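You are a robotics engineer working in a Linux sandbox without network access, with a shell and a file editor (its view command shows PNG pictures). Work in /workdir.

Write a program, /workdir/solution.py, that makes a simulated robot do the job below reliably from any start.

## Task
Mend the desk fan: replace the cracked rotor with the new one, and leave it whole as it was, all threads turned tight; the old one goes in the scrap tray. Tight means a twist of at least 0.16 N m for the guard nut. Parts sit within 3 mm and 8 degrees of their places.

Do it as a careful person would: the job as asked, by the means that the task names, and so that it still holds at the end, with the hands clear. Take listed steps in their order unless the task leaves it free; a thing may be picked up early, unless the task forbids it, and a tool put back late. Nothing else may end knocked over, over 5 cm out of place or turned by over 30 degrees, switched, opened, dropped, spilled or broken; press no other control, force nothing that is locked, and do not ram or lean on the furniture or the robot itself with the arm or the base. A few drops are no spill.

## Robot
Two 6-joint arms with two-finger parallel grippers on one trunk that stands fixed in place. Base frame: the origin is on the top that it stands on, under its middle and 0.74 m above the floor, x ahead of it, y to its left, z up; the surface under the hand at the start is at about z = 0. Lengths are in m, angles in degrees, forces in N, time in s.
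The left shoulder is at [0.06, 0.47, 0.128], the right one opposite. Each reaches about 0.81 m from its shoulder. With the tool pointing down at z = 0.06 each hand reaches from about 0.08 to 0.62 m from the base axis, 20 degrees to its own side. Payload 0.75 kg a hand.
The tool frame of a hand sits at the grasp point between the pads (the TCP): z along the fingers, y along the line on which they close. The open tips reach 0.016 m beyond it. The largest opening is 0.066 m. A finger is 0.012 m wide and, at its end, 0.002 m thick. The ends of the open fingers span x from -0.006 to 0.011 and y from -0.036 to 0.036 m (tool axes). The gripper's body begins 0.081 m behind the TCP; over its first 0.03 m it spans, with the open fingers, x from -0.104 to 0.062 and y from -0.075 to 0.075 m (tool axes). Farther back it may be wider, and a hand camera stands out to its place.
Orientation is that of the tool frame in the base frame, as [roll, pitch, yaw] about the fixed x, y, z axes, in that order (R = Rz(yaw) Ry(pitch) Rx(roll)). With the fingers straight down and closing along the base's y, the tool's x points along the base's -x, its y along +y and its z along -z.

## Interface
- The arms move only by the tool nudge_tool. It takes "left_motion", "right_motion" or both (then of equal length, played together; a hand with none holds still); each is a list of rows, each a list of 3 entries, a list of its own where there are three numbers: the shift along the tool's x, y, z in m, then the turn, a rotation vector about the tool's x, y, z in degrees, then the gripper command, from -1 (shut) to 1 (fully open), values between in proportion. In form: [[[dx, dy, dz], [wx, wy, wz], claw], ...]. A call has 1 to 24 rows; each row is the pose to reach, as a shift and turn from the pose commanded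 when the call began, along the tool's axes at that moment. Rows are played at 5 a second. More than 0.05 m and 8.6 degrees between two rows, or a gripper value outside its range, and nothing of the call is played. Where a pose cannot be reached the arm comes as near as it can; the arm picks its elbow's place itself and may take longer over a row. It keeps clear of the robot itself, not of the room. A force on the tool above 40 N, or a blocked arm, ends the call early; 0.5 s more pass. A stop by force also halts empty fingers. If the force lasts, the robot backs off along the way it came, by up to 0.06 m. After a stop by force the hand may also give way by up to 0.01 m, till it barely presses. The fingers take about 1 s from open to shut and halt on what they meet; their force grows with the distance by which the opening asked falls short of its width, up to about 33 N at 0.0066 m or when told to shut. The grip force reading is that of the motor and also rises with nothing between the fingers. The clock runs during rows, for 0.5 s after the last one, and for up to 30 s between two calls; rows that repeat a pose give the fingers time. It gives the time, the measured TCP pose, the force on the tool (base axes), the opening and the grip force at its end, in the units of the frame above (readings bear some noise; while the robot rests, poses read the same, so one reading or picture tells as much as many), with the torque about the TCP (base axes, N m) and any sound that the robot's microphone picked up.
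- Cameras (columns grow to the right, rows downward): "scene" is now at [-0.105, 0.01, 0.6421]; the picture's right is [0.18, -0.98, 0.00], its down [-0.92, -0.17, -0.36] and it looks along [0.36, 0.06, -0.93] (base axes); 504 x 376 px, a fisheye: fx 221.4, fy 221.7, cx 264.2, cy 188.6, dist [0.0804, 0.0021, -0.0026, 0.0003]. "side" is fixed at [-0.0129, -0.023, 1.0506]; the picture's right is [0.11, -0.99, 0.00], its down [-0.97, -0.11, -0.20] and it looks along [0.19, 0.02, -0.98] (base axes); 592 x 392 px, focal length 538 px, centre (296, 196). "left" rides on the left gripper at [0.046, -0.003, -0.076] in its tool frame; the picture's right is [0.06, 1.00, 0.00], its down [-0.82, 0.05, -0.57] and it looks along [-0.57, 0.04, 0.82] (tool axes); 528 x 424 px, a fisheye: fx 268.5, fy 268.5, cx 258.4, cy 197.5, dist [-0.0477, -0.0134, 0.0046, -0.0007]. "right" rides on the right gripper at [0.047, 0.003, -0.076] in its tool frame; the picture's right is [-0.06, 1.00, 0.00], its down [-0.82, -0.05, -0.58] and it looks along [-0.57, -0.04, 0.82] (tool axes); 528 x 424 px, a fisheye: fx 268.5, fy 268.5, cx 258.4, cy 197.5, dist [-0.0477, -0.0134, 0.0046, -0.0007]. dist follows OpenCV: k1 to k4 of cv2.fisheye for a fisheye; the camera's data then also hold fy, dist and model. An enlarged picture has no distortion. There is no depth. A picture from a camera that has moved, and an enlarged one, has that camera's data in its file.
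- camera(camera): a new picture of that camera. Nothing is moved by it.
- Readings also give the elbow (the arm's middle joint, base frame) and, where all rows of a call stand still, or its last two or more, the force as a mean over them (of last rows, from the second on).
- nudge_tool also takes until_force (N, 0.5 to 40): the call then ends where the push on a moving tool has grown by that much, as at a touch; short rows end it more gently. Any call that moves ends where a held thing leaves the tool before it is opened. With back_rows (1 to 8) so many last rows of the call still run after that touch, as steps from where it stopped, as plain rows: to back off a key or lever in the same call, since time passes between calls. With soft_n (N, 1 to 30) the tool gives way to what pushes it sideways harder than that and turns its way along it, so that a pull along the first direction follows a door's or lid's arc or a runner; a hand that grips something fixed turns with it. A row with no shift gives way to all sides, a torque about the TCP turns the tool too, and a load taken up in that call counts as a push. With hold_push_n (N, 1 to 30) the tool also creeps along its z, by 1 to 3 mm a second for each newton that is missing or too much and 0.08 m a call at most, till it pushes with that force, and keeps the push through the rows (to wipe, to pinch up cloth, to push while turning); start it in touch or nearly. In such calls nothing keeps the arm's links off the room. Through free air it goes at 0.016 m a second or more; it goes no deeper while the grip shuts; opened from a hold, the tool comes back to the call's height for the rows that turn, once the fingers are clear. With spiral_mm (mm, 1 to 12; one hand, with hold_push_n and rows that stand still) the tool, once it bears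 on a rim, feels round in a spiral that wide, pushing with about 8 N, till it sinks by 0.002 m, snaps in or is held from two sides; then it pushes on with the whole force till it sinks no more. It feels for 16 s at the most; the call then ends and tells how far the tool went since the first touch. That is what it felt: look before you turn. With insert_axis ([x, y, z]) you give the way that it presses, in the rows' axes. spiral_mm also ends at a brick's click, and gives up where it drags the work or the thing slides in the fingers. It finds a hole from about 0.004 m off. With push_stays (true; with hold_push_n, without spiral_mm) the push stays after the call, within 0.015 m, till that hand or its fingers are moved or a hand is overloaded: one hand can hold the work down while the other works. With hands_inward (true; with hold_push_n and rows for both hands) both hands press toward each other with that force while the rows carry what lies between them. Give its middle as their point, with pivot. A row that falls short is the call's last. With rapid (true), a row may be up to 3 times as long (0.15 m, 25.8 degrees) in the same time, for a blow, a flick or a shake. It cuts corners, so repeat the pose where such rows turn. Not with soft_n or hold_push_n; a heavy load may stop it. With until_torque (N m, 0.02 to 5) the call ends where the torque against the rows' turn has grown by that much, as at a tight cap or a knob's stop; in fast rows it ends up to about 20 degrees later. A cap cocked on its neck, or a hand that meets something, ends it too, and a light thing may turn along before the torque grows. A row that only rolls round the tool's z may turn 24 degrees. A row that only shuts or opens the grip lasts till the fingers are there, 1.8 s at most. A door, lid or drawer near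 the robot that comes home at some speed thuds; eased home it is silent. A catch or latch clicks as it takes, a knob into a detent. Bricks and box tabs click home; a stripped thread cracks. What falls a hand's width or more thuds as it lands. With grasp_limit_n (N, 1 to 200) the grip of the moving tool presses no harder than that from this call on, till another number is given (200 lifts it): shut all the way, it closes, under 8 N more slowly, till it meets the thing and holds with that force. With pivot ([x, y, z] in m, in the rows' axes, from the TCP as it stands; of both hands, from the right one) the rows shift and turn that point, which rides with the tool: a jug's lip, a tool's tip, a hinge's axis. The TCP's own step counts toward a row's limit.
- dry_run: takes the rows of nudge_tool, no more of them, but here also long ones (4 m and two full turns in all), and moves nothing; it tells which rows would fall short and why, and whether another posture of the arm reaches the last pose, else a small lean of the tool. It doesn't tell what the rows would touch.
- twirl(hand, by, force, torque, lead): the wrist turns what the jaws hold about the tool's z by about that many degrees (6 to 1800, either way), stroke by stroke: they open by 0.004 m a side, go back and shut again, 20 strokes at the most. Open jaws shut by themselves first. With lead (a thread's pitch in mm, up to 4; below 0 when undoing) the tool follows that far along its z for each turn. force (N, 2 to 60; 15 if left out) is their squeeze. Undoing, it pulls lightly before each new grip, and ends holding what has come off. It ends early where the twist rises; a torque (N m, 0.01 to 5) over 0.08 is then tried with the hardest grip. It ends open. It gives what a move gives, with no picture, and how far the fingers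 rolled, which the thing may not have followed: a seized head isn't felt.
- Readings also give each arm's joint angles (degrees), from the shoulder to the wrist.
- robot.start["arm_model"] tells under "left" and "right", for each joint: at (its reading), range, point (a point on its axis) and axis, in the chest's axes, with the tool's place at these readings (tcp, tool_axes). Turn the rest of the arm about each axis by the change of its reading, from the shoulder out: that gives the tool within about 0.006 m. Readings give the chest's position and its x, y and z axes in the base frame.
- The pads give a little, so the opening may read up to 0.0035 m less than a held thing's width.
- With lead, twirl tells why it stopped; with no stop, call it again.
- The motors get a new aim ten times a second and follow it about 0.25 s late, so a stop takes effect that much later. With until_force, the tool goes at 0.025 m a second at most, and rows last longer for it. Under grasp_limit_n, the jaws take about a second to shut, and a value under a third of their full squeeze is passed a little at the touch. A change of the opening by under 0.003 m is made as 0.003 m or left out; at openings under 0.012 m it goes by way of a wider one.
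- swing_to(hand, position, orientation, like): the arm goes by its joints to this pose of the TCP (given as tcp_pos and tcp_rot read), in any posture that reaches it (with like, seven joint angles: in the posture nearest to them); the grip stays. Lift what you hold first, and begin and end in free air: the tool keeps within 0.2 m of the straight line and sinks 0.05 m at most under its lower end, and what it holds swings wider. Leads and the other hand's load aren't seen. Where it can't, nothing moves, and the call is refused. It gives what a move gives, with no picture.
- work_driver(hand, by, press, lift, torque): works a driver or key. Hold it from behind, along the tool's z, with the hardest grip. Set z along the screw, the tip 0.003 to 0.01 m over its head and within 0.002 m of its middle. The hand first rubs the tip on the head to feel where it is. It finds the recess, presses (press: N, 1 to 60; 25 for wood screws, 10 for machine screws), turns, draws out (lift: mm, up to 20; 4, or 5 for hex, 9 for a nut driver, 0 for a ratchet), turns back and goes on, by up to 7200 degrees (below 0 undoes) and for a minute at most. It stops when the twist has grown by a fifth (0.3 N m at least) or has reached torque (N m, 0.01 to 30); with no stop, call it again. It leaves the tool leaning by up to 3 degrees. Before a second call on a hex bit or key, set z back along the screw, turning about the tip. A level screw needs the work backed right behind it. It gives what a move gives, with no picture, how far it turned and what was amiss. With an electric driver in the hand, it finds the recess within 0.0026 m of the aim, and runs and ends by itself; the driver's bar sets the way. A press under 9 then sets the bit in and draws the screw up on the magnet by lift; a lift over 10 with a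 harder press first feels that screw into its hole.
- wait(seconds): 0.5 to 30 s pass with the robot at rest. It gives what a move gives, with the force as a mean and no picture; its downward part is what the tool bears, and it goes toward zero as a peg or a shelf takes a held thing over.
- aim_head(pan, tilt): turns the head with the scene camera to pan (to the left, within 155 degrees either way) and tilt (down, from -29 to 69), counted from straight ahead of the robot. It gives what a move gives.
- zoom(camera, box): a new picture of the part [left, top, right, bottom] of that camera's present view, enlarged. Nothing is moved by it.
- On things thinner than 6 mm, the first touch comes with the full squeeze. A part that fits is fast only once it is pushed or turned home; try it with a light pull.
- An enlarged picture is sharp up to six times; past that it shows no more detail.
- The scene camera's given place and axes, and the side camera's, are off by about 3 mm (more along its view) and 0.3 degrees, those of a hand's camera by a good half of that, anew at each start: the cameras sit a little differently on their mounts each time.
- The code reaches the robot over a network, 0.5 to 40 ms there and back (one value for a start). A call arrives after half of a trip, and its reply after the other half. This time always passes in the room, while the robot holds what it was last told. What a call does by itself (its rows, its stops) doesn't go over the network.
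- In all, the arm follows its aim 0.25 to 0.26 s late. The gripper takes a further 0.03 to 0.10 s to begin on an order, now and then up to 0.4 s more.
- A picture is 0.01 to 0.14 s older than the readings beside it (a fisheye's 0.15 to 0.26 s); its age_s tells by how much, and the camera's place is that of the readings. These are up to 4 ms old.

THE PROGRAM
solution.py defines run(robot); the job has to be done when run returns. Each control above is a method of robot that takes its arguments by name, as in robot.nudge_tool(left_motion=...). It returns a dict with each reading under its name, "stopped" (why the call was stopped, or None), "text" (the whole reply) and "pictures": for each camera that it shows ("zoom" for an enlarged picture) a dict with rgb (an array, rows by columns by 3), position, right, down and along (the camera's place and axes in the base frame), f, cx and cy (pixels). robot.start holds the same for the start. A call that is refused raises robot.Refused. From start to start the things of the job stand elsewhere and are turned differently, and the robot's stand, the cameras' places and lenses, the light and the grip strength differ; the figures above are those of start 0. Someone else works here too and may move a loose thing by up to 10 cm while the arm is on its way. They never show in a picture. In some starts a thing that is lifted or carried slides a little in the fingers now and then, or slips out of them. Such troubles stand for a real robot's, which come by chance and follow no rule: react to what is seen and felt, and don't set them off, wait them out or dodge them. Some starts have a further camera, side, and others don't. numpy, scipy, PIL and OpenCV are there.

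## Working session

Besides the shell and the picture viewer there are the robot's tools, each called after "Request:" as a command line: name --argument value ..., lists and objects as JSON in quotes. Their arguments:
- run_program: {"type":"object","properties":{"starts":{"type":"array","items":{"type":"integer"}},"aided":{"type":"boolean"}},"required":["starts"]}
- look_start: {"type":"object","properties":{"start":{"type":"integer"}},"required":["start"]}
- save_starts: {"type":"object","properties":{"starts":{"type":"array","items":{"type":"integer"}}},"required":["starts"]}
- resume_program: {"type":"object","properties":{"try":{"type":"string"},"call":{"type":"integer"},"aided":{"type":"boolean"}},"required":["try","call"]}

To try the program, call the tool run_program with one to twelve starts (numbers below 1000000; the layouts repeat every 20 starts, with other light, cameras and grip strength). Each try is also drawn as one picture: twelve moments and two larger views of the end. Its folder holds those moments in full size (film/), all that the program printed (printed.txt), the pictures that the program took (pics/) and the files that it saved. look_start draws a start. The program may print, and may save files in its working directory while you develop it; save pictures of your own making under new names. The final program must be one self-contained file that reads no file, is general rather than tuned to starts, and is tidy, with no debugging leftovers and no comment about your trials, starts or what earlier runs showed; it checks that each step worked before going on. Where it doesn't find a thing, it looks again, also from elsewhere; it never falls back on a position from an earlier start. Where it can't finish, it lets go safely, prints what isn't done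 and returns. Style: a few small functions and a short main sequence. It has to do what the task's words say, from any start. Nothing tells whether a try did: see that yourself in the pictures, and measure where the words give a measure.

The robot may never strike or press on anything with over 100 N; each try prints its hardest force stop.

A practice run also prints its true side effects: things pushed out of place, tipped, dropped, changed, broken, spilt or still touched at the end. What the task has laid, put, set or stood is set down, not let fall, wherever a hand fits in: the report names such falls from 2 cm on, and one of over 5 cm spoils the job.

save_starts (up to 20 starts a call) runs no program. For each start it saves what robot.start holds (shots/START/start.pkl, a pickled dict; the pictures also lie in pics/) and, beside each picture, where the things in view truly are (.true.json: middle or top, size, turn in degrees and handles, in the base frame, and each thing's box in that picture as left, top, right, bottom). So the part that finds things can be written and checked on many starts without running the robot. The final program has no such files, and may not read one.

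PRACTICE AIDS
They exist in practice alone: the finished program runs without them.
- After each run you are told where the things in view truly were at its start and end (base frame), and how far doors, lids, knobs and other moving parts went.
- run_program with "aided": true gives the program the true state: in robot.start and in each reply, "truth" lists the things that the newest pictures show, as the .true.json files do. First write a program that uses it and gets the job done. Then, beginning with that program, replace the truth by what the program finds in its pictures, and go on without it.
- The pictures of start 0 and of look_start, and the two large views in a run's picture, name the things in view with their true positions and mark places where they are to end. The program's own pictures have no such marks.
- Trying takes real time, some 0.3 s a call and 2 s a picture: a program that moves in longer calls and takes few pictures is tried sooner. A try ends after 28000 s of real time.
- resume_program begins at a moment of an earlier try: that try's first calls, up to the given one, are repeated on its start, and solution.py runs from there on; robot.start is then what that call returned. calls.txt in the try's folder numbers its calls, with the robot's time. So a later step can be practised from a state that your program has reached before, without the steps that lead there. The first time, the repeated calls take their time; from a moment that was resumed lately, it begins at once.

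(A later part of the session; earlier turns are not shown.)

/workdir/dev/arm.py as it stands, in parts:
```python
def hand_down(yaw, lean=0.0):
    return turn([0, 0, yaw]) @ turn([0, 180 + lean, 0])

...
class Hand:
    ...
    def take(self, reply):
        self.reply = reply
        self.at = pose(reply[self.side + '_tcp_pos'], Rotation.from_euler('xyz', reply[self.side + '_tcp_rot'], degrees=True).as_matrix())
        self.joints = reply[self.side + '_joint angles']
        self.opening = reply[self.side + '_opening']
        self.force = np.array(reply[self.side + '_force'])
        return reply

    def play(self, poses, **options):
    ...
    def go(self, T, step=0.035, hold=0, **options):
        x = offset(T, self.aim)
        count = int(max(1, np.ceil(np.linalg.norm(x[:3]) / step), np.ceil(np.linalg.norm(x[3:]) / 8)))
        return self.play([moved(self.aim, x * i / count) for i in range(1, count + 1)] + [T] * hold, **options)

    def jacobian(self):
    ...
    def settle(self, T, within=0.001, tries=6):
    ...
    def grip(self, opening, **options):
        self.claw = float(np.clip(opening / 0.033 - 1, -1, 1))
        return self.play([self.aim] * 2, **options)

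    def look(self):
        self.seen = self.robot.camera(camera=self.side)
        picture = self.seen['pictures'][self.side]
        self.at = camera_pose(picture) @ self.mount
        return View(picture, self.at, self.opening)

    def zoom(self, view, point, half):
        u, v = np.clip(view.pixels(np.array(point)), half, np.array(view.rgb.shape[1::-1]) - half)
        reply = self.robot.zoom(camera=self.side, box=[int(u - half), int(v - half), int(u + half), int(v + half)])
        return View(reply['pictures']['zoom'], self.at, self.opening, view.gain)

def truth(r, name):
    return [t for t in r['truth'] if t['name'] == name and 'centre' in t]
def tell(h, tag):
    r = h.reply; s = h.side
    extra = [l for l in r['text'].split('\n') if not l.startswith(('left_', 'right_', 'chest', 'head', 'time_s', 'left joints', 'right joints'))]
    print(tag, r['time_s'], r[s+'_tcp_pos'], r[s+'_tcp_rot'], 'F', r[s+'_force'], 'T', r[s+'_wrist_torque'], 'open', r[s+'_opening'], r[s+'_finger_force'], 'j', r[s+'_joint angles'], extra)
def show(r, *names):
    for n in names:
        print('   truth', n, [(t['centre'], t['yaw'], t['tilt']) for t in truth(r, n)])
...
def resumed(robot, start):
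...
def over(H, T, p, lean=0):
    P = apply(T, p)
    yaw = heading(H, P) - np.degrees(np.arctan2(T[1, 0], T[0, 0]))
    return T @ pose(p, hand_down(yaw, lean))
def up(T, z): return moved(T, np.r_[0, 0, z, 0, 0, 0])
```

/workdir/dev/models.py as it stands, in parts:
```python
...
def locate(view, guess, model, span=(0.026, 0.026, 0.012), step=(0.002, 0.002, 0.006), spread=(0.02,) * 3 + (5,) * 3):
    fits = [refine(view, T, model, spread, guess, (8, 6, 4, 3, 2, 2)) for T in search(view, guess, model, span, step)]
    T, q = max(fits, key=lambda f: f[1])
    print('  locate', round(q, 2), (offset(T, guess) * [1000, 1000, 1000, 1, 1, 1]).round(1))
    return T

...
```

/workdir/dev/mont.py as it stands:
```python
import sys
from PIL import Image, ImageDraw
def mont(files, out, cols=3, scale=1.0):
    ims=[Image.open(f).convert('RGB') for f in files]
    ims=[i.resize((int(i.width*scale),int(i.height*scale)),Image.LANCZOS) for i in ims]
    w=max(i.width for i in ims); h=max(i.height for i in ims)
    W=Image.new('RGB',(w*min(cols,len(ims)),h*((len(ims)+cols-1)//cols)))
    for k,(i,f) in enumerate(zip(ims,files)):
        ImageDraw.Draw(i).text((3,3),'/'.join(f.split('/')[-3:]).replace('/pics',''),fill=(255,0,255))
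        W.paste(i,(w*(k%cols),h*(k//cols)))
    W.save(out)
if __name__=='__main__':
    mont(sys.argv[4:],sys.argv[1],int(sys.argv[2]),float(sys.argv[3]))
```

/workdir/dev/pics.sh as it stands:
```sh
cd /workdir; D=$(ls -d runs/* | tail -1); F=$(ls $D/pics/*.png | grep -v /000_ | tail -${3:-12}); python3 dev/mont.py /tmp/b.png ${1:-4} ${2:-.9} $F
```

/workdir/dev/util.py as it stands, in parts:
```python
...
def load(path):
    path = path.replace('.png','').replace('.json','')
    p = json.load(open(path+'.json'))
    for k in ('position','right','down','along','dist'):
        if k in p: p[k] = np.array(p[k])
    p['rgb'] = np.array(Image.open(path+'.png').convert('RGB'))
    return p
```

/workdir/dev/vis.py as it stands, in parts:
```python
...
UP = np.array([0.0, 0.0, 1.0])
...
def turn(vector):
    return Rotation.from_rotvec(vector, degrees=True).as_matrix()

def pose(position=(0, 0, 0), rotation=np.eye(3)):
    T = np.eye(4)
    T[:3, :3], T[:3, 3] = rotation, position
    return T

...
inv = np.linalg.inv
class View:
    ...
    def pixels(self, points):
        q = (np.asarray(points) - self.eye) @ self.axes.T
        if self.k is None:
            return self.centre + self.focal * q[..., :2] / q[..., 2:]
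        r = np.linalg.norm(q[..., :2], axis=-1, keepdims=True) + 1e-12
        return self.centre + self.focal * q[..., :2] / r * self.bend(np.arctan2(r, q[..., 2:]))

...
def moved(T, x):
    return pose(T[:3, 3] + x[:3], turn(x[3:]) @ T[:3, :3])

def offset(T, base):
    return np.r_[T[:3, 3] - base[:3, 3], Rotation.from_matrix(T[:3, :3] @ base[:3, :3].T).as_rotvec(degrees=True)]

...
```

```bash
cd /workdir; cat > dev/e1.py <<'E'
def both(L, R, TL, TR, n=3):
    rows = {}
    for h, T in ((L, TL), (R, TR)):
        x = offset(T, h.aim)
        S = [inv(h.aim) @ moved(h.aim, x * min(1, i / n)) for i in range(1, n + 1)]
        rows[h.side + '_motion'] = [[s[:3, 3].tolist(), Rotation.from_matrix(s[:3, :3]).as_rotvec(degrees=True).tolist(), h.claw] for s in S]
    r = L.robot.nudge_tool(**rows)
    L.take(r); R.take(r); L.aim, R.aim = TL, TR
    if r['stopped'] or 'reach' in r['text']: print('STOP', r['stopped'], [l for l in r['text'].split('\n') if 'reach' in l])
    return r
def run(robot):
    L, R = resumed(robot, 1)
    R.go(up(R.aim, .05))
    v = R.look()
    t = truth(R.seen, 'desk fan')[0]
    fan0 = pose([*t['centre'][:2], 0.099], turn([0, 0, t['yaw']]))
    a = 180 - t['yaw']
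    hold = lambda fan, back: fan @ pose(rotation=turn([0, 0, a])) @ pose([.0735, 0, -.004 - .016 + back], hand_down(-90, -40)) @ pose([0, 0, -.016])
    R.go(hold(fan0, .06)); R.grip(.045)
    fan = locate(R.look(), fan0, housing_edges)
    R.settle(hold(fan, .03))
    fan = locate(R.look(), fan, housing_edges)
    R.grip(.016)
    R.settle(hold(fan, .0))
    R.look(); R.grip(0); tell(R, 'hold'); R.look()
    robot.aim_head(pan=0, tilt=50)
    pull = lambda fan, z: fan @ pose(rotation=turn([0, 0, a])) @ pose([0, 0, z], hand_down(90, -20)) @ pose([0, 0, -.016])
    L.go(pull(fan0, .05)); L.grip(.05); tell(L, 'above')
    fan = locate(L.look(), fan0, housing_edges)
    L.settle(pull(fan, .01))
    fan = locate(L.look(), fan, housing_edges)
    L.settle(pull(fan, -.020))
    L.grip(0); tell(L, 'rotor'); L.look()
    s = View(robot.camera(camera='scene')['pictures']['scene']); u, v = s.pixels(fan0[:3, 3] + [0, 0, .07])
    robot.zoom(camera='scene', box=[int(u-80), int(v-80), int(u+80), int(v+80)])
    robot.camera(camera='side')
    R.take(L.reply)
    L0, R0 = L.at, R.at
    for i in range(14):
        keep = np.array([1, 1, 0, 1, 1, 1]) * .7
        TL = moved(L.aim, offset(L0, L.at) * keep + [0, 0, .006 * (L.force[2] > -33), 0, 0, 0])
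        TR = moved(R.aim, offset(R0, R.at) * keep - [0, 0, .008 * (R.force[2] < 30), 0, 0, 0])
        r = both(L, R, TL, TR)
        s = robot.camera(camera='left')
        k = [1000, 1000, 1000, 1, 1, 1]
        print(i, (offset(L.at, L0) * k).round(1), L.force, L.opening, '|', (offset(R.at, R0) * k).round(1), R.force, R.opening, r.get('sound'), [(t['centre'][2], t['tilt']) for t in truth(s, 'cracked rotor') + truth(s, 'desk fan')])
        if r['stopped'] or L.at[2, 3] - L0[2, 3] > .015: break
    R.look()
E
cat dev/vis.py dev/arm.py dev/models.py dev/e1.py > solution.py
```

```text
(no output)
```

Request:
resume_program --try "012_start1" --call 174 --aided true

```text
start 1: the program ran to its end; ended at 324 s after 53 calls; force stops 1, the hardest at 40 N; side effects: df body is still touched; df worn is still touched; picture: runs/016_start1/film.png
truly, at the start (base frame, m): desk fan middle [0.292, 0.001, 0.053], turned -127.0 degrees; fan guard middle [0.292, 0.001, 0.104], turned -127.0 degrees; new rotor middle [0.252, -0.238, 0.014], turned -105.0 degrees; guard nut middle [0.346, 0.073, 0.106], turned -127.0 degrees; guard nut middle [0.237, -0.07, 0.106], turned -127.0 degrees; cracked rotor middle [0.289, 0.001, 0.078], turned -127.0 degrees; scrap tray top [0.26, 0.326, 0.004], turned -105.0 degrees; scrap tray middle [0.26, 0.326, 0.015], turned -105.0 degrees; leaflet middle [0.596, 0.017, 0.133], turned -92.0 degrees
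truly, at the end (base frame, m): desk fan middle [0.296, -0.008, 0.053], turned -125.0 degrees; fan guard middle [0.424, -0.198, 0.009], turned -115.0 degrees; new rotor middle [0.252, -0.238, 0.014], turned -105.0 degrees; guard nut middle [0.144, 0.127, 0.008], turned -133.0 degrees; guard nut middle [0.145, -0.129, 0.008], turned -135.0 degrees; cracked rotor middle [0.294, -0.008, 0.078], turned -124.0 degrees; scrap tray top [0.26, 0.326, 0.004], turned -105.0 degrees; leaflet middle [0.598, 0.017, 0.133], turned -92.0 degrees; scrap tray middle [0.26, 0.326, 0.015], turned -105.0 degrees
  locate 0.83 [ 2.2  4.8  3.8  1.  -2.1  2.4]
  locate 0.75 [-1.3 -2.2  1.2 -0.5  0.3 -0. ]
hold 296.0 [0.2256, -0.0107, 0.095] [-176.8, 40.3, -86.4] F [3.5, 3.4, 0.0] T [-0.08, 0.56, 0.2] open 0.004 33.3 j [63.8, 11.1, 0.0, 112.0, 40.6, 24.8, -61.2] []
above 301.2 [0.295, 0.0087, 0.1629] [179.9, 19.1, 90.3] F [-8.3, 14.2, -2.7] T [0.41, 0.12, -0.09] open 0.0504 0.1 j [59.3, 20.8, 0.0, 76.1, 10.3, 66.8, -33.1] []
  locate 0.65 [ -3.5 -14.7   1.9  -2.    1.4  -6.3]
  locate 0.73 [ 2.2  1.1  0.5  0.4  0.5 -0.5]
rotor 316.3 [0.2967, -0.0104, 0.1016] [-178.2, 22.5, 84.7] F [-6.3, 8.5, 10.7] T [-0.15, 0.27, -0.01] open 0.0324 33.3 j [58.3, 26.6, 0.0, 79.6, 17.5, 57.8, -44.7] []
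0 [ 0.6  0.8 -0.5  0.4  0.1 -0.3] [-8.3  9.   3. ] 0.0324 | [0.1 0.7 0.  0.6 0.  0.1] [0.7 0.2 2.6] 0.004 None [(0.078, 0), (0.053, 0)]
1 [ 0.6  1.3 -0.6  0.6  0.1 -0.6] [-4.8  5.1  1. ] 0.0324 | [ 0.1  1.5 -0.1  1.2  0.1  0. ] [ -3.3 -11.5  11. ] 0.004 None [(0.078, 0), (0.053, 0)]
2 [ 0.5  2.1 -0.6  0.9  0.  -0.7] [-0.2 -0.2  0.7] 0.0324 | [ 0.   2.6 -0.3  1.2 -0.2 -0.3] [ -6.4 -15.   12.9] 0.0044 None [(0.078, 0), (0.053, 0)]
3 [ 0.6  2.2 -0.6  1.   0.  -0.5] [-4.2  6.  -4.8] 0.0324 | [ 0.1  2.8 -0.4  1.5 -0.3  0. ] [ -5.5 -16.8  23.7] 0.0044 None [(0.078, 0), (0.053, 0)]
4 [ 0.4  2.4 -0.3  1.2  0.1 -0.4] [-2.5  5.2 -8.6] 0.0324 | [-0.1  3.1 -0.4  1.3 -0.4 -0.2] [-12.3 -24.7  25.5] 0.0044 None [(0.078, 0), (0.053, 0)]
STOP stopped in row 3 (right hand): the force on the tool passed its limit at 40 N (the readings are from after the stop); the commanded pose is now the measured one []
5 [ 0.3  2.5 -0.2  1.2  0.2 -0.3] [ 2.7 -5.9  2.2] 0.0324 | [-0.3  3.3 -0.2  1.3 -0.3 -0.3] [-0.8  0.7  0.8] 0.0044 None [(0.078, 0), (0.053, 0)]
```

```bash
cd /workdir; D=$(ls -d runs/* | tail -1); F=$(ls $D/pics/*.png | grep -v /000_); python3 dev/mont.py /tmp/b.png 4 .9 $(echo "$F" | sed -n '3,4p;6,12p') $(echo "$F" | tail -3)
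```

```text
(no output)
```

View /tmp/b.png

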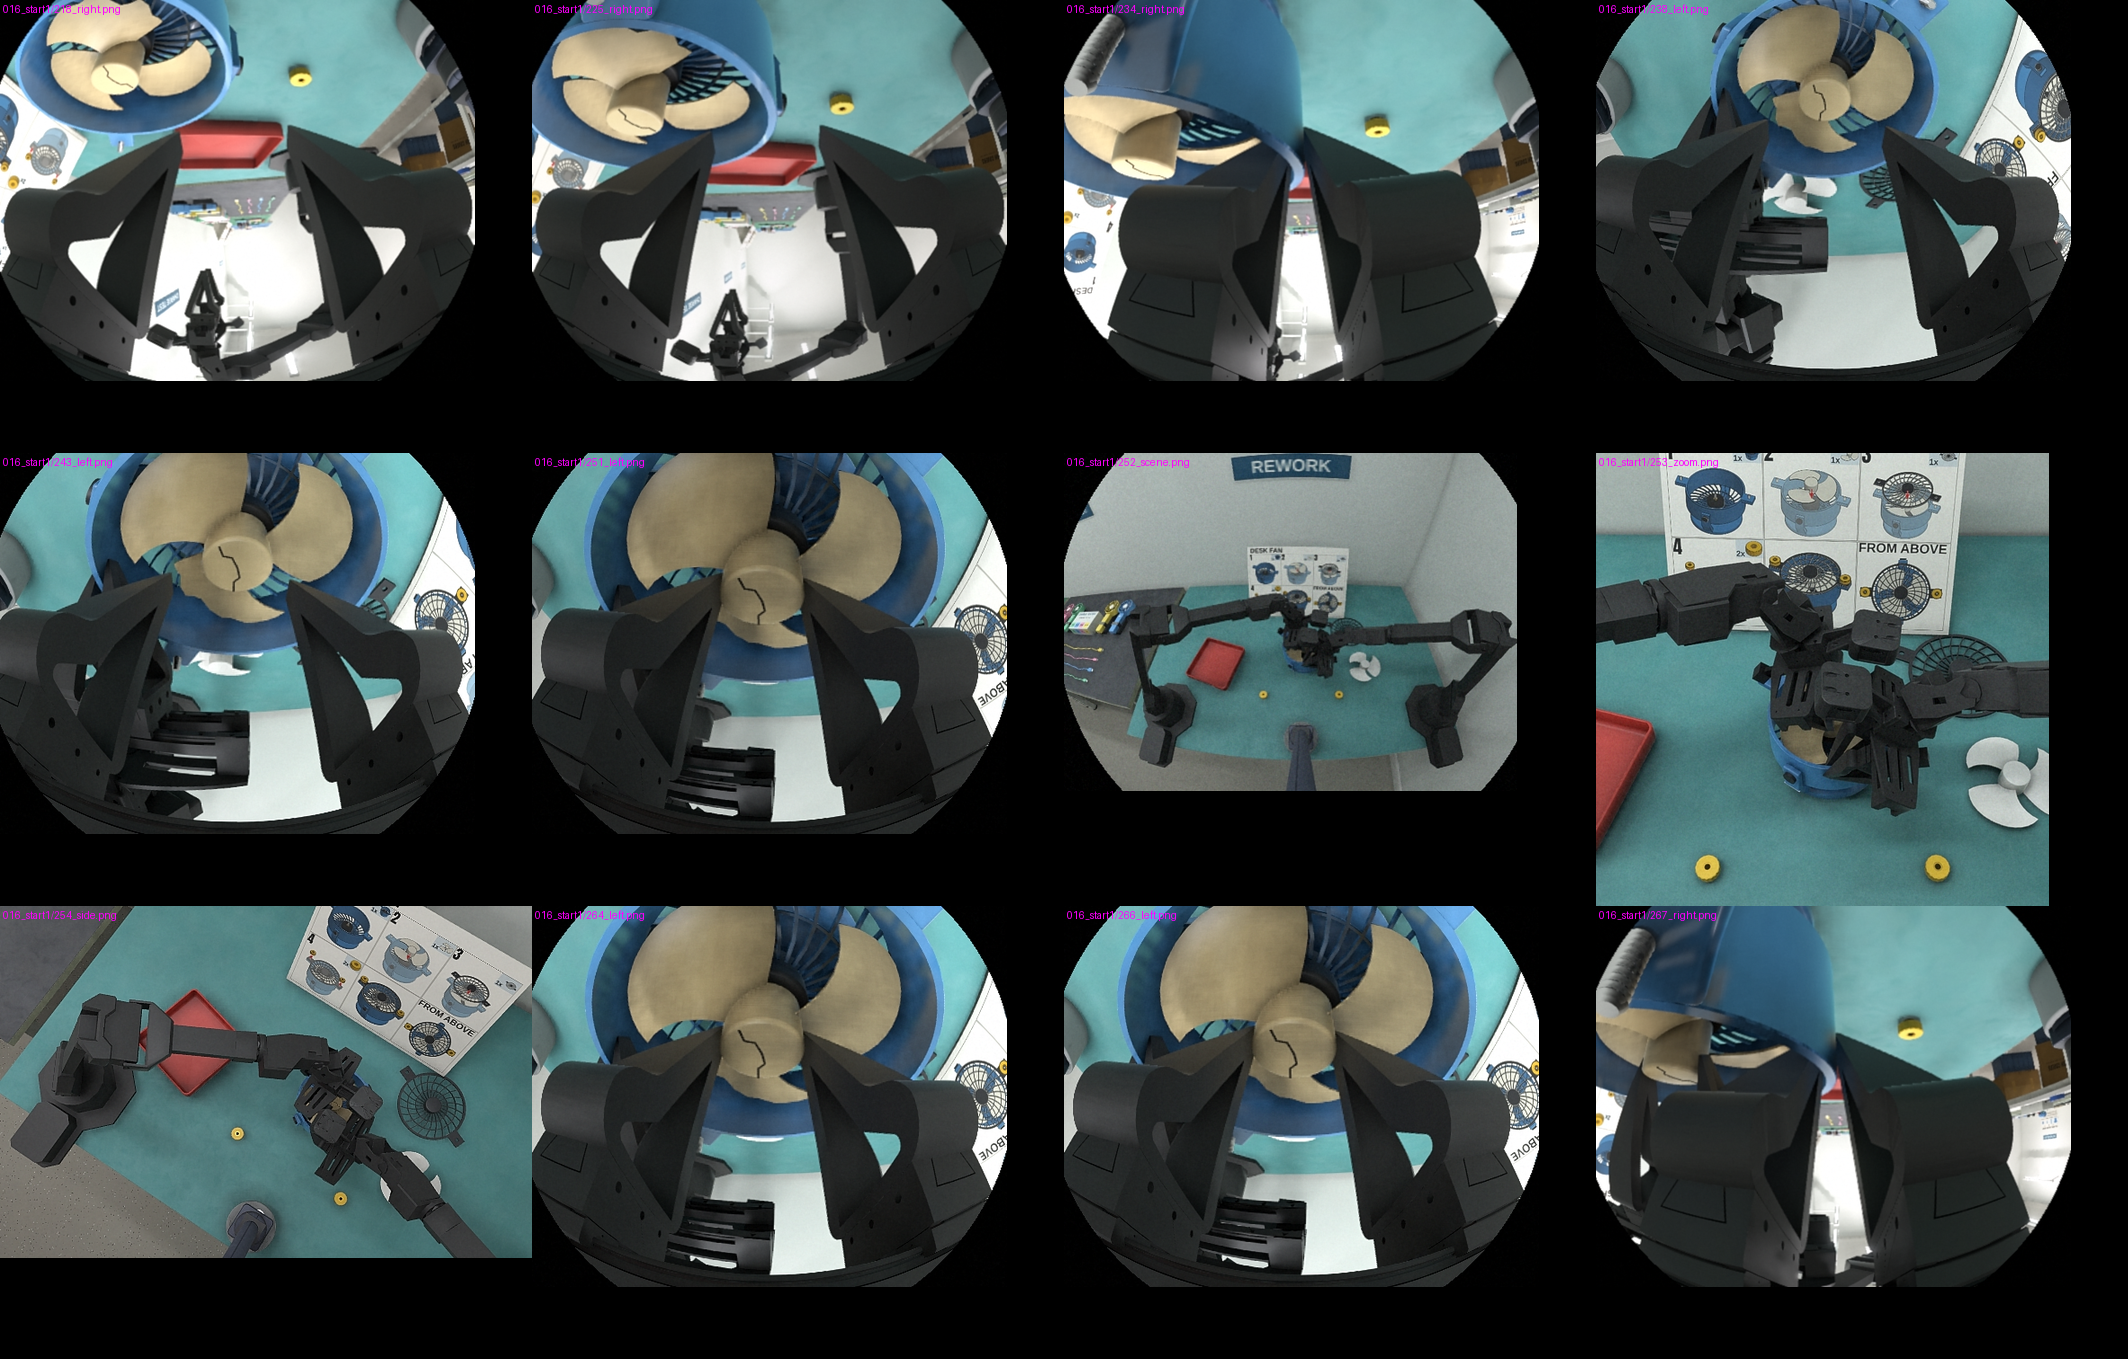

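```bash
cd /workdir; grep -n "camera\|zoom" runs/016_start1/calls.txt | tail -14; cat > dev/e1.py <<'E'
def run(robot):
    L, R = resumed(robot, 1)
    rng = np.random.default_rng(0)
    for H in (R, L):
        H.take(robot.wait(seconds=.5)); H.aim = base = H.at
        X, Y = [], []
        for i in range(22):
            J = H.jacobian()
            dq = rng.uniform(-1, 1, 6) * [1, 1.5, 1.2, 3, 3, 3]
            H.play([moved(base, J @ dq)] * 3)
            J = H.jacobian()
            w = np.r_[H.force, H.reply[H.side + '_wrist_torque']]
            tau = np.vstack([np.degrees(J[:3]), J[3:]]).T @ w
            X.append(np.linalg.solve(J, offset(H.aim, H.at))); Y.append(tau)
        H.play([base] * 3)
        X, Y = np.array(X), np.array(Y)
        np.savez(H.side + '.npz', X=X, Y=Y)
        for j in range(6):
            p = np.polyfit(X[:, j], Y[:, j], 1)
            print(H.side, j, 'Nm/rad', round(np.degrees(p[0]), 1), 'off', round(p[1], 2), 'res', np.std(np.polyval(p, X[:, j]) - Y[:, j]).round(3), 'range', X[:, j].min().round(2), X[:, j].max().round(2))
E
cat dev/vis.py dev/arm.py dev/models.py dev/e1.py > solution.py
```

```text
195:195 296.1 s camera
199:199 301.2 s camera
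203:203 306.7 s camera
211:211 316.4 s camera
212:212 316.4 s camera
213:213 316.5 s zoom
214:214 316.6 s camera
216:216 317.8 s camera
218:218 318.9 s camera
220:220 320.2 s camera
222:222 321.4 s camera
224:224 322.6 s camera
226:226 323.7 s camera
227:227 323.8 s camera
```

Request:
resume_program --try "016_start1" --call 214 --aided true

```text
start 1: the program ran to its end; ended at 373 s after 49 calls; force stops 0; side effects: df body is still touched; df worn is still touched; picture: runs/017_start1/film.png
truly, at the start (base frame, m): desk fan middle [0.292, 0.001, 0.053], turned -127.0 degrees; fan guard middle [0.292, 0.001, 0.104], turned -127.0 degrees; new rotor middle [0.252, -0.238, 0.014], turned -105.0 degrees; guard nut middle [0.346, 0.073, 0.106], turned -127.0 degrees; guard nut middle [0.237, -0.07, 0.106], turned -127.0 degrees; cracked rotor middle [0.289, 0.001, 0.078], turned -127.0 degrees; scrap tray top [0.26, 0.326, 0.004], turned -105.0 degrees; scrap tray middle [0.26, 0.326, 0.015], turned -105.0 degrees; leaflet middle [0.596, 0.017, 0.133], turned -92.0 degrees
truly, at the end (base frame, m): desk fan middle [0.294, -0.01, 0.053], turned -124.0 degrees; fan guard middle [0.424, -0.198, 0.009], turned -115.0 degrees; new rotor middle [0.252, -0.238, 0.014], turned -105.0 degrees; guard nut middle [0.144, 0.127, 0.008], turned -133.0 degrees; guard nut middle [0.145, -0.129, 0.008], turned -135.0 degrees; cracked rotor middle [0.291, -0.01, 0.078], turned -126.0 degrees; scrap tray top [0.26, 0.326, 0.004], turned -105.0 degrees; leaflet middle [0.598, 0.017, 0.133], turned -92.0 degrees; scrap tray middle [0.26, 0.326, 0.015], turned -105.0 degrees
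right 0 Nm/rad -146.1 off -0.07 res 0.852 range -1.0 1.49
right 1 Nm/rad -204.6 off 1.12 res 2.365 range -1.19 1.31
right 2 Nm/rad -371.9 off 3.52 res 2.245 range -0.98 1.63
right 3 Nm/rad -29.1 off -0.14 res 0.595 range -1.81 1.37
right 4 Nm/rad -107.0 off -0.35 res 1.592 range -1.7 1.37
right 5 Nm/rad -9.2 off 0.08 res 0.206 range -2.31 2.42
left 0 Nm/rad -146.7 off 0.85 res 0.693 range -0.68 1.33
left 1 Nm/rad -182.4 off -6.75 res 2.914 range -1.31 1.23
left 2 Nm/rad -320.8 off -3.23 res 3.644 range -1.4 1.57
left 3 Nm/rad -62.5 off 0.7 res 0.232 range -1.11 1.64
left 4 Nm/rad -125.6 off -0.11 res 2.446 range -1.79 1.84
left 5 Nm/rad -14.9 off 0.1 res 0.089 range -1.67 2.58
```

```bash
cd /workdir; python3 - <<'E'
import numpy as np, glob
np.set_printoptions(precision=2,suppress=True,linewidth=200)
for s in ('right','left'):
    d=np.load(glob.glob(f'runs/017_start1/**/{s}.npz',recursive=True)[0]); X,Y=d['X'],d['Y']
    A=np.c_[np.radians(X),np.ones(len(X))]
    c=np.linalg.lstsq(A,Y,rcond=None)[0]
    print(s); print(c.T); print('res',(A@c-Y).std(0))
    print(np.c_[X,Y][:10])
E
```

```text
right
[[-135.1     3.39  -43.29  -26.06  -23.27   -3.      0.02]
 [  17.   -139.4  -186.93   -7.55   28.7   -41.84    2.25]
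 [   1.2    34.28 -381.96    0.72  -86.11  -44.74    2.94]
 [ -15.24   -5.27   31.12  -22.47    6.71  -10.4    -0.27]
 [ -40.81   35.65 -130.35   -0.7   -66.79   -3.07    0.75]
 [   5.97   -1.59   -7.44  -16.05   -2.05  -13.72    0.09]]
res [0.52 1.19 1.87 0.13 0.61 0.04]
[[ 0.18 -0.63 -0.5  -0.1   0.48 -0.02 -0.36  3.8   3.06 -0.22  0.29  0.16]
 [ 0.7   0.65  0.4   1.37  0.33 -1.38 -2.94 -1.2  -1.29 -0.37 -1.05 -0.01]
 [ 0.85 -1.19  0.83 -0.37  0.49  0.07 -3.07  3.   -4.31  0.34 -3.39  0.24]
 [-0.28 -0.01 -0.83 -0.78 -0.68  0.63  1.52  4.72  8.05 -0.51  3.01  0.22]
 [ 0.81 -0.11  0.86  0.37 -0.04  2.42 -2.44 -1.   -4.45 -0.56 -1.72 -0.64]
 [ 0.79 -0.21 -0.98 -0.48 -0.96  0.88 -0.14  4.41 10.19 -1.08  3.53  0.31]
 [ 0.22  1.31  0.97 -1.81 -0.46  0.41 -0.51 -6.16 -4.02  0.76 -0.29  0.29]
 [ 0.06 -0.54 -0.4   0.33 -0.44  0.57 -0.65  2.16  3.25 -0.73  1.33 -0.14]
 [-0.65  0.94  0.99 -1.81  1.37 -1.01  1.07 -1.82 -3.88  1.31 -1.52  0.58]
 [-0.2  -1.12  0.22  0.97 -1.7  -1.28  0.6   4.08  3.56 -0.27  1.47  0.16]]
left
[[-172.85    7.21   -3.22   35.53    2.28  -14.71    1.02]
 [-166.84 -136.25  -94.22  171.53   74.5   -88.42   -5.48]
 [-273.01   23.65 -183.1   278.34   -4.55 -135.11   -1.68]
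 [  -5.16   -1.55    9.14  -55.23   -2.34   -0.15    0.7 ]
 [-134.62   65.23 -104.95  113.96  -52.57  -61.39    0.91]
 [   5.92   -0.87   -3.48  -10.79   -1.18  -12.32    0.08]]
res [0.59 1.78 2.93 0.22 1.39 0.05]
[[  0.43   0.21  -0.52  -0.04   1.74   0.31  -0.17  -4.4   -2.75   0.56  -0.81   0.09]
 [  0.83  -0.39   0.21   0.42   1.12  -0.3   -1.5   -6.31  -7.16   0.36  -3.32   0.11]
 [  0.02   1.08  -0.97   0.93  -1.55   1.87   1.39  -8.45   2.13  -0.25   5.33  -0.44]
 [ -0.58  -0.72  -0.74   0.14  -1.26   0.48   3.36  -0.29   5.63   0.78   5.08   0.02]
 [  0.44  -1.31   1.1   -0.87  -0.22  -0.96  -0.5   -7.15  -9.68   1.74  -4.1    0.5 ]
 [ -0.25   1.23   0.71  -0.02  -0.78   1.75   1.97 -13.23  -8.14   1.28  -0.47  -0.32]
 [  1.33  -0.26  -0.43   1.64  -0.59   0.35  -2.48  -5.97  -2.67  -0.79   0.09  -0.02]
 [  1.26   0.56   0.63   1.11   1.55   2.38  -1.99  -6.73  -5.13  -0.69  -2.13  -0.63]
 [  0.85  -1.21  -0.33   0.41  -0.14  -1.14   0.11   1.36   4.56  -0.01   2.66   0.35]
 [ -0.08   1.22  -0.31  -0.27  -1.69   1.18   0.36 -14.43  -7.12   1.07   1.04  -0.12]]
```

```bash
cd /workdir; cat > dev/both.py <<'E'
def both(L, R, TL, TR, n=3):
    rows = {}
    for h, T in ((L, TL), (R, TR)):
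        x = offset(T, h.aim)
        S = [inv(h.aim) @ moved(h.aim, x * min(1, i / n)) for i in range(1, n + 1)]
        rows[h.side + '_motion'] = [[s[:3, 3].tolist(), Rotation.from_matrix(s[:3, :3]).as_rotvec(degrees=True).tolist(), h.claw] for s in S]
    r = L.robot.nudge_tool(**rows)
    L.take(r); R.take(r); L.aim, R.aim = TL, TR
    if r['stopped'] or 'reach' in r['text']: print('STOP', r['stopped'], [l for l in r['text'].split('\n') if 'reach' in l])
    return r
K6 = np.array([1000, 1000, 1000, 1, 1, 1])
E
cat > dev/e1.py <<'E'
KQ = np.radians([150, 150, 250, 50, 80, 13])
def yielding(H, force):
    J = H.jacobian()
    return J @ (np.degrees(J[:3]).T @ force / KQ)
def run(robot):
    L, R = resumed(robot, 1)
    L0, R0 = L.at, R.at
    print(yielding(L, UP) * K6, yielding(R, UP) * K6)
    for i in range(16):
        keep = np.array([0, 0, 0, 1, 1, 1]) * .5
        fl, fr = min(33, 3 * i), min(33, 6 + 5 * i)
        dl = L.force - [0, 0, -fl]; dr = R.force - [0, 0, fr]
        dl[0] *= .2; dr[0] *= .2
        TL = moved(L.aim, offset(L0, L.at) * keep + .7 * yielding(L, dl))
        TR = moved(R.aim, offset(R0, R.at) * keep + .7 * yielding(R, dr))
        r = both(L, R, TL, TR)
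        s = robot.camera(camera='left')
        print(i, (offset(L.at, L0) * K6).round(1), L.force, L.opening, '|', (offset(R.at, R0) * K6).round(1), R.force, R.opening, r.get('sound'), [(t['centre'][2], t['tilt']) for t in truth(s, 'cracked rotor') + truth(s, 'desk fan')])
        if r['stopped'] or L.at[2, 3] - L0[2, 3] > .015: break
    R.look()
E
cat dev/vis.py dev/arm.py dev/models.py dev/both.py dev/e1.py > solution.py
```

```text
(no output)
```

Request:
resume_program --try "016_start1" --call 214 --aided true

```text
start 1: the program ran to its end; ended at 325 s after 14 calls; force stops 1, the hardest at 40 N; side effects: df body is still touched; df worn is still touched; picture: runs/018_start1/film.png
truly, at the start (base frame, m): desk fan middle [0.292, 0.001, 0.053], turned -127.0 degrees; fan guard middle [0.292, 0.001, 0.104], turned -127.0 degrees; new rotor middle [0.252, -0.238, 0.014], turned -105.0 degrees; guard nut middle [0.346, 0.073, 0.106], turned -127.0 degrees; guard nut middle [0.237, -0.07, 0.106], turned -127.0 degrees; cracked rotor middle [0.289, 0.001, 0.078], turned -127.0 degrees; scrap tray top [0.26, 0.326, 0.004], turned -105.0 degrees; scrap tray middle [0.26, 0.326, 0.015], turned -105.0 degrees; leaflet middle [0.596, 0.017, 0.133], turned -92.0 degrees
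truly, at the end (base frame, m): desk fan middle [0.296, -0.01, 0.053], turned -124.0 degrees; fan guard middle [0.424, -0.198, 0.009], turned -115.0 degrees; new rotor middle [0.252, -0.238, 0.014], turned -105.0 degrees; guard nut middle [0.144, 0.127, 0.008], turned -133.0 degrees; guard nut middle [0.145, -0.129, 0.008], turned -135.0 degrees; cracked rotor middle [0.294, -0.011, 0.078], turned -124.0 degrees; scrap tray top [0.26, 0.326, 0.004], turned -105.0 degrees; leaflet middle [0.598, 0.017, 0.133], turned -92.0 degrees; scrap tray middle [0.26, 0.326, 0.015], turned -105.0 degrees
[ 0.1978 -0.5817  2.4505 -0.2965 -0.1235  0.0261] [ 0.3627  0.6336  2.2125  0.2876 -0.1127 -0.0557]
0 [ 0.   0.2  0.1  0.   0.1 -0. ] [-6.4  2.6 -0.1] 0.0324 | [0.  0.1 0.  0.1 0.1 0.1] [1.5 2.  2.4] 0.004 None [(0.078, 0), (0.053, 0)]
1 [-0.1  0.4  0.1  0.1  0.1 -0.1] [-4.1 -0.9 -1.5] 0.0324 | [-0.1  0.2 -0.1  0.  -0.   0.1] [-2.8 -9.5  9.5] 0.004 None [(0.078, 0), (0.053, 0)]
2 [-0.1  0.4  0.2  0.2  0.1 -0.1] [ 0.  -2.  -3.6] 0.0324 | [-0.1  0.2 -0.1 -0.   0.2  0. ] [-2.9 -1.8 14. ] 0.004 None [(0.078, 0), (0.053, 0)]
3 [-0.2  0.3  0.3  0.2 -0.  -0.1] [-3.3  3.3 -9.2] 0.0324 | [-0.2  0.2 -0.2 -0.1  0.1  0.1] [-7.  -4.9 23.5] 0.004 None [(0.078, 0), (0.053, 0)]
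4 [-0.4  0.3  0.5  0.2 -0.  -0.2] [ -5.    2.6 -13.7] 0.0324 | [-0.4  0.2 -0.3 -0.3  0.1 -0.1] [-5.4 -5.9 25.9] 0.004 None [(0.078, 0), (0.053, 0)]
STOP stopped in row 3 (right hand): the force on the tool passed its limit at 40 N (the readings are from after the stop); the commanded pose is now the measured one []
5 [-0.6  0.3  0.4  0.2  0.1 -0.3] [ 3.1 -5.1  1.6] 0.0324 | [-0.5  0.2 -0.2 -0.3  0.1  0.3] [-1.1  0.2 -0.3] 0.004 None [(0.078, 0), (0.053, 0)]
```

```bash
cd /workdir; sed -i 's/fl, fr = min(33, 3 \* i), min(33, 6 + 5 \* i)/fl, fr = min(34, 3 * i), min(24, 6 + 5 * i)/; s/\.7 \* yielding(R/.5 * yielding(R/' dev/e1.py; cat dev/vis.py dev/arm.py dev/models.py dev/both.py dev/e1.py > solution.py
```

```text
(no output)
```

Request:
resume_program --try "016_start1" --call 214 --aided true

```text
start 1: the program ran to its end; ended at 330 s after 22 calls; force stops 0; side effects: df body is still touched; df worn is still touched; picture: runs/019_start1/film.png
truly, at the start (base frame, m): desk fan middle [0.292, 0.001, 0.053], turned -127.0 degrees; fan guard middle [0.292, 0.001, 0.104], turned -127.0 degrees; new rotor middle [0.252, -0.238, 0.014], turned -105.0 degrees; guard nut middle [0.346, 0.073, 0.106], turned -127.0 degrees; guard nut middle [0.237, -0.07, 0.106], turned -127.0 degrees; cracked rotor middle [0.289, 0.001, 0.078], turned -127.0 degrees; scrap tray top [0.26, 0.326, 0.004], turned -105.0 degrees; scrap tray middle [0.26, 0.326, 0.015], turned -105.0 degrees; leaflet middle [0.596, 0.017, 0.133], turned -92.0 degrees
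truly, at the end (base frame, m): desk fan middle [0.297, -0.011, 0.053], turned -125.0 degrees; fan guard middle [0.424, -0.198, 0.009], turned -115.0 degrees; new rotor middle [0.252, -0.238, 0.014], turned -105.0 degrees; guard nut middle [0.144, 0.127, 0.008], turned -133.0 degrees; guard nut middle [0.145, -0.129, 0.008], turned -135.0 degrees; cracked rotor middle [0.3, -0.025, 0.116], turned -123.0 degrees; scrap tray top [0.26, 0.326, 0.004], turned -105.0 degrees; leaflet middle [0.598, 0.017, 0.133], turned -92.0 degrees; scrap tray middle [0.26, 0.326, 0.015], turned -105.0 degrees
[ 0.1978 -0.5817  2.4505 -0.2965 -0.1235  0.0261] [ 0.3627  0.6336  2.2125  0.2876 -0.1127 -0.0557]
0 [ 0.   0.1  0.1  0.   0.1 -0. ] [-6.7  3.1 -0.4] 0.0324 | [0.  0.  0.  0.1 0.1 0.1] [ 0.3 -0.5 -0.3] 0.004 None [(0.078, 0), (0.053, 0)]
1 [-0.2  0.4  0.1  0.2  0.1 -0.1] [  5.1 -13.6   6.2] 0.0324 | [-0.2  0.2 -0.1  0.1  0.1  0.2] [-1.2 -5.4  9. ] 0.004 None [(0.078, 0), (0.053, 0)]
2 [-0.2 -0.8  0.5 -0.1 -0.3 -0.5] [ 3.3  2.7 -4.9] 0.0324 | [-0.2  0.1 -0.1 -0.1  0.3 -0.1] [-2.6 -1.  13.8] 0.004 None [(0.078, 0), (0.053, 0)]
3 [-0.3 -1.   0.6 -0.1 -0.3 -0.6] [ -8.7  13.5 -16.5] 0.0324 | [-0.2  0.1 -0.2 -0.1  0.4 -0.1] [-2.8 -2.1 18. ] 0.004 None [(0.078, 0), (0.053, 0)]
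4 [-0.1  0.2  0.8  0.2  0.1 -0. ] [ -7.5   1.6 -13.3] 0.0324 | [-0.3  0.2 -0.3 -0.3 -0.1  0. ] [-2.8 -7.1 23. ] 0.004 None [(0.078, 0), (0.053, 0)]
5 [-0.3  0.7  0.8  0.4  0.1  0.1] [ -2.6  -2.1 -12.4] 0.0324 | [-0.1  0.1 -0.4 -0.2 -0.2  0.6] [-0.3 -3.  28. ] 0.004 None [(0.078, 0), (0.053, 0)]
6 [-0.5  0.6  1.   0.4  0.1  0.1] [ -4.2   5.  -16.5] 0.0324 | [-0.4  0.1 -0.4 -0.2 -0.2  0.6] [ 0.4  5.3 24.8] 0.004 None [(0.078, 1), (0.053, 1)]
7 [-0.7  0.6  1.4  0.4  0.1 -0.1] [ -7.3   2.8 -21.8] 0.0324 | [-0.9  0.  -0.5 -0.2 -0.   0.3] [ 4.2  7.  24.5] 0.004 None [(0.078, 1), (0.054, 1)]
8 [-0.9  0.5  1.6  0.3 -0.  -0.3] [  7.3 -17.  -12.9] 0.0324 | [-1.1  0.1 -0.5 -0.1 -0.   0.1] [ 2.6 -0.5 22.3] 0.004 None [(0.079, 1), (0.054, 1)]
9 [  4.3 -12.8  39.6  -5.6  -2.5  -0.4] [ -2.8  11.2 -14.3] 0.0324 | [ 0.8  0.2 -0.6 -0.   0.1 -0.4] [ 0.7 -2.2 24.8] 0.004 None [(0.116, 3), (0.053, 0)]
```

```bash
cd /workdir
tail -3 runs/019_start1/calls.txt; cat > dev/e1.py <<'E'
def run(robot):
    L, R = resumed(robot, 1)
    L.go(up(L.aim, .03))
    v = L.look()
    R.go(up(R.aim, .01)); R.grip(.016); R.go(up(R.aim, .03)); 
    L.go(pose([.26, .326, .15], hand_down(-40, -10)))
    L.go(pose([.26, .326, .06], hand_down(-40, -0)))
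    L.go(pose([.26, .326, .01], hand_down(-40, -0)), step=.004, until_force=6); tell(L, 'tray')
    L.look(); show(L.seen, 'cracked rotor'); L.grip(.05); L.go(up(L.aim, .06)); L.look(); show(L.seen, 'cracked rotor')
    R.grip(.066)
    fan0 = pose([.297, -.011, 0.099], turn([0, 0, -125]))
    R.go(over(R, fan0, [0, 0, .06]))
    v = R.look()
    R.zoom(v, fan0[:3, 3] - [0, 0, .03], 44)
    R.go(over(R, fan0, [0, 0, .0]))
    v = R.look()
    R.zoom(v, fan0[:3, 3] - [0, 0, .03], 44)
    R.go(up(R.aim, .06))
    new = pose([.252, -.238, .027])
    R.go(over(R, new, [0, 0, .13]))
    R.go(over(R, new, [0, 0, .06]))
    v = R.look()
    R.go(over(R, new, [0, 0, .02]))
    v = R.look()
    R.zoom(v, new[:3, 3], 70)
E
cat dev/vis.py dev/arm.py dev/models.py dev/both.py dev/e1.py > solution.py
```

```text
234 329.9 s nudge_tool
235 329.9 s camera
236 330.0 s camera
```

Request:
resume_program --try "019_start1" --call 236 --aided true

```text
start 1: the program ran to its end; ended at 353 s after 27 calls; force stops 0; side effects: df rotor is still touched; picture: runs/020_start1/film.png
truly, at the start (base frame, m): desk fan middle [0.292, 0.001, 0.053], turned -127.0 degrees; fan guard middle [0.292, 0.001, 0.104], turned -127.0 degrees; new rotor middle [0.252, -0.238, 0.014], turned -105.0 degrees; guard nut middle [0.346, 0.073, 0.106], turned -127.0 degrees; guard nut middle [0.237, -0.07, 0.106], turned -127.0 degrees; cracked rotor middle [0.289, 0.001, 0.078], turned -127.0 degrees; scrap tray top [0.26, 0.326, 0.004], turned -105.0 degrees; scrap tray middle [0.26, 0.326, 0.015], turned -105.0 degrees; leaflet middle [0.596, 0.017, 0.133], turned -92.0 degrees
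truly, at the end (base frame, m): desk fan middle [0.307, -0.012, 0.053], turned -125.0 degrees; fan guard middle [0.424, -0.198, 0.009], turned -115.0 degrees; new rotor middle [0.252, -0.238, 0.014], turned -105.0 degrees; guard nut middle [0.144, 0.127, 0.008], turned -133.0 degrees; guard nut middle [0.145, -0.129, 0.008], turned -135.0 degrees; cracked rotor middle [0.251, 0.312, 0.018], turned -63.0 degrees; scrap tray top [0.26, 0.326, 0.004], turned -105.0 degrees; scrap tray middle [0.26, 0.326, 0.015], turned -105.0 degrees; leaflet middle [0.598, 0.017, 0.133], turned -92.0 degrees
STOP left stopped in row 10 (left hand): the force on the tool changed by as much as was asked; the commanded pose now lies on the row's line, as far along as the tool got
tray 341.1 [0.2539, 0.3093, 0.0406] [-177.3, 3.9, 141.5] F [-1.6, 0.3, -2.6] T [-0.24, -0.44, -0.01] open 0.0324 33.3 j [37.4, -9.5, 0.0, 139.7, 3.9, 46.0, -3.8] ["stopped in row 10 (left hand): the force on the tool changed by as much as was asked; the commanded pose now lies on the row's line, as far along as the tool got"]
   truth cracked rotor [([0.252, 0.311, 0.019], -63.0, 4)]
   truth cracked rotor [([0.251, 0.312, 0.018], -63.0, 0)]
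```

```bash
cd /workdir; bash dev/pics.sh 4 .95 11
```

```text
(no output)
```

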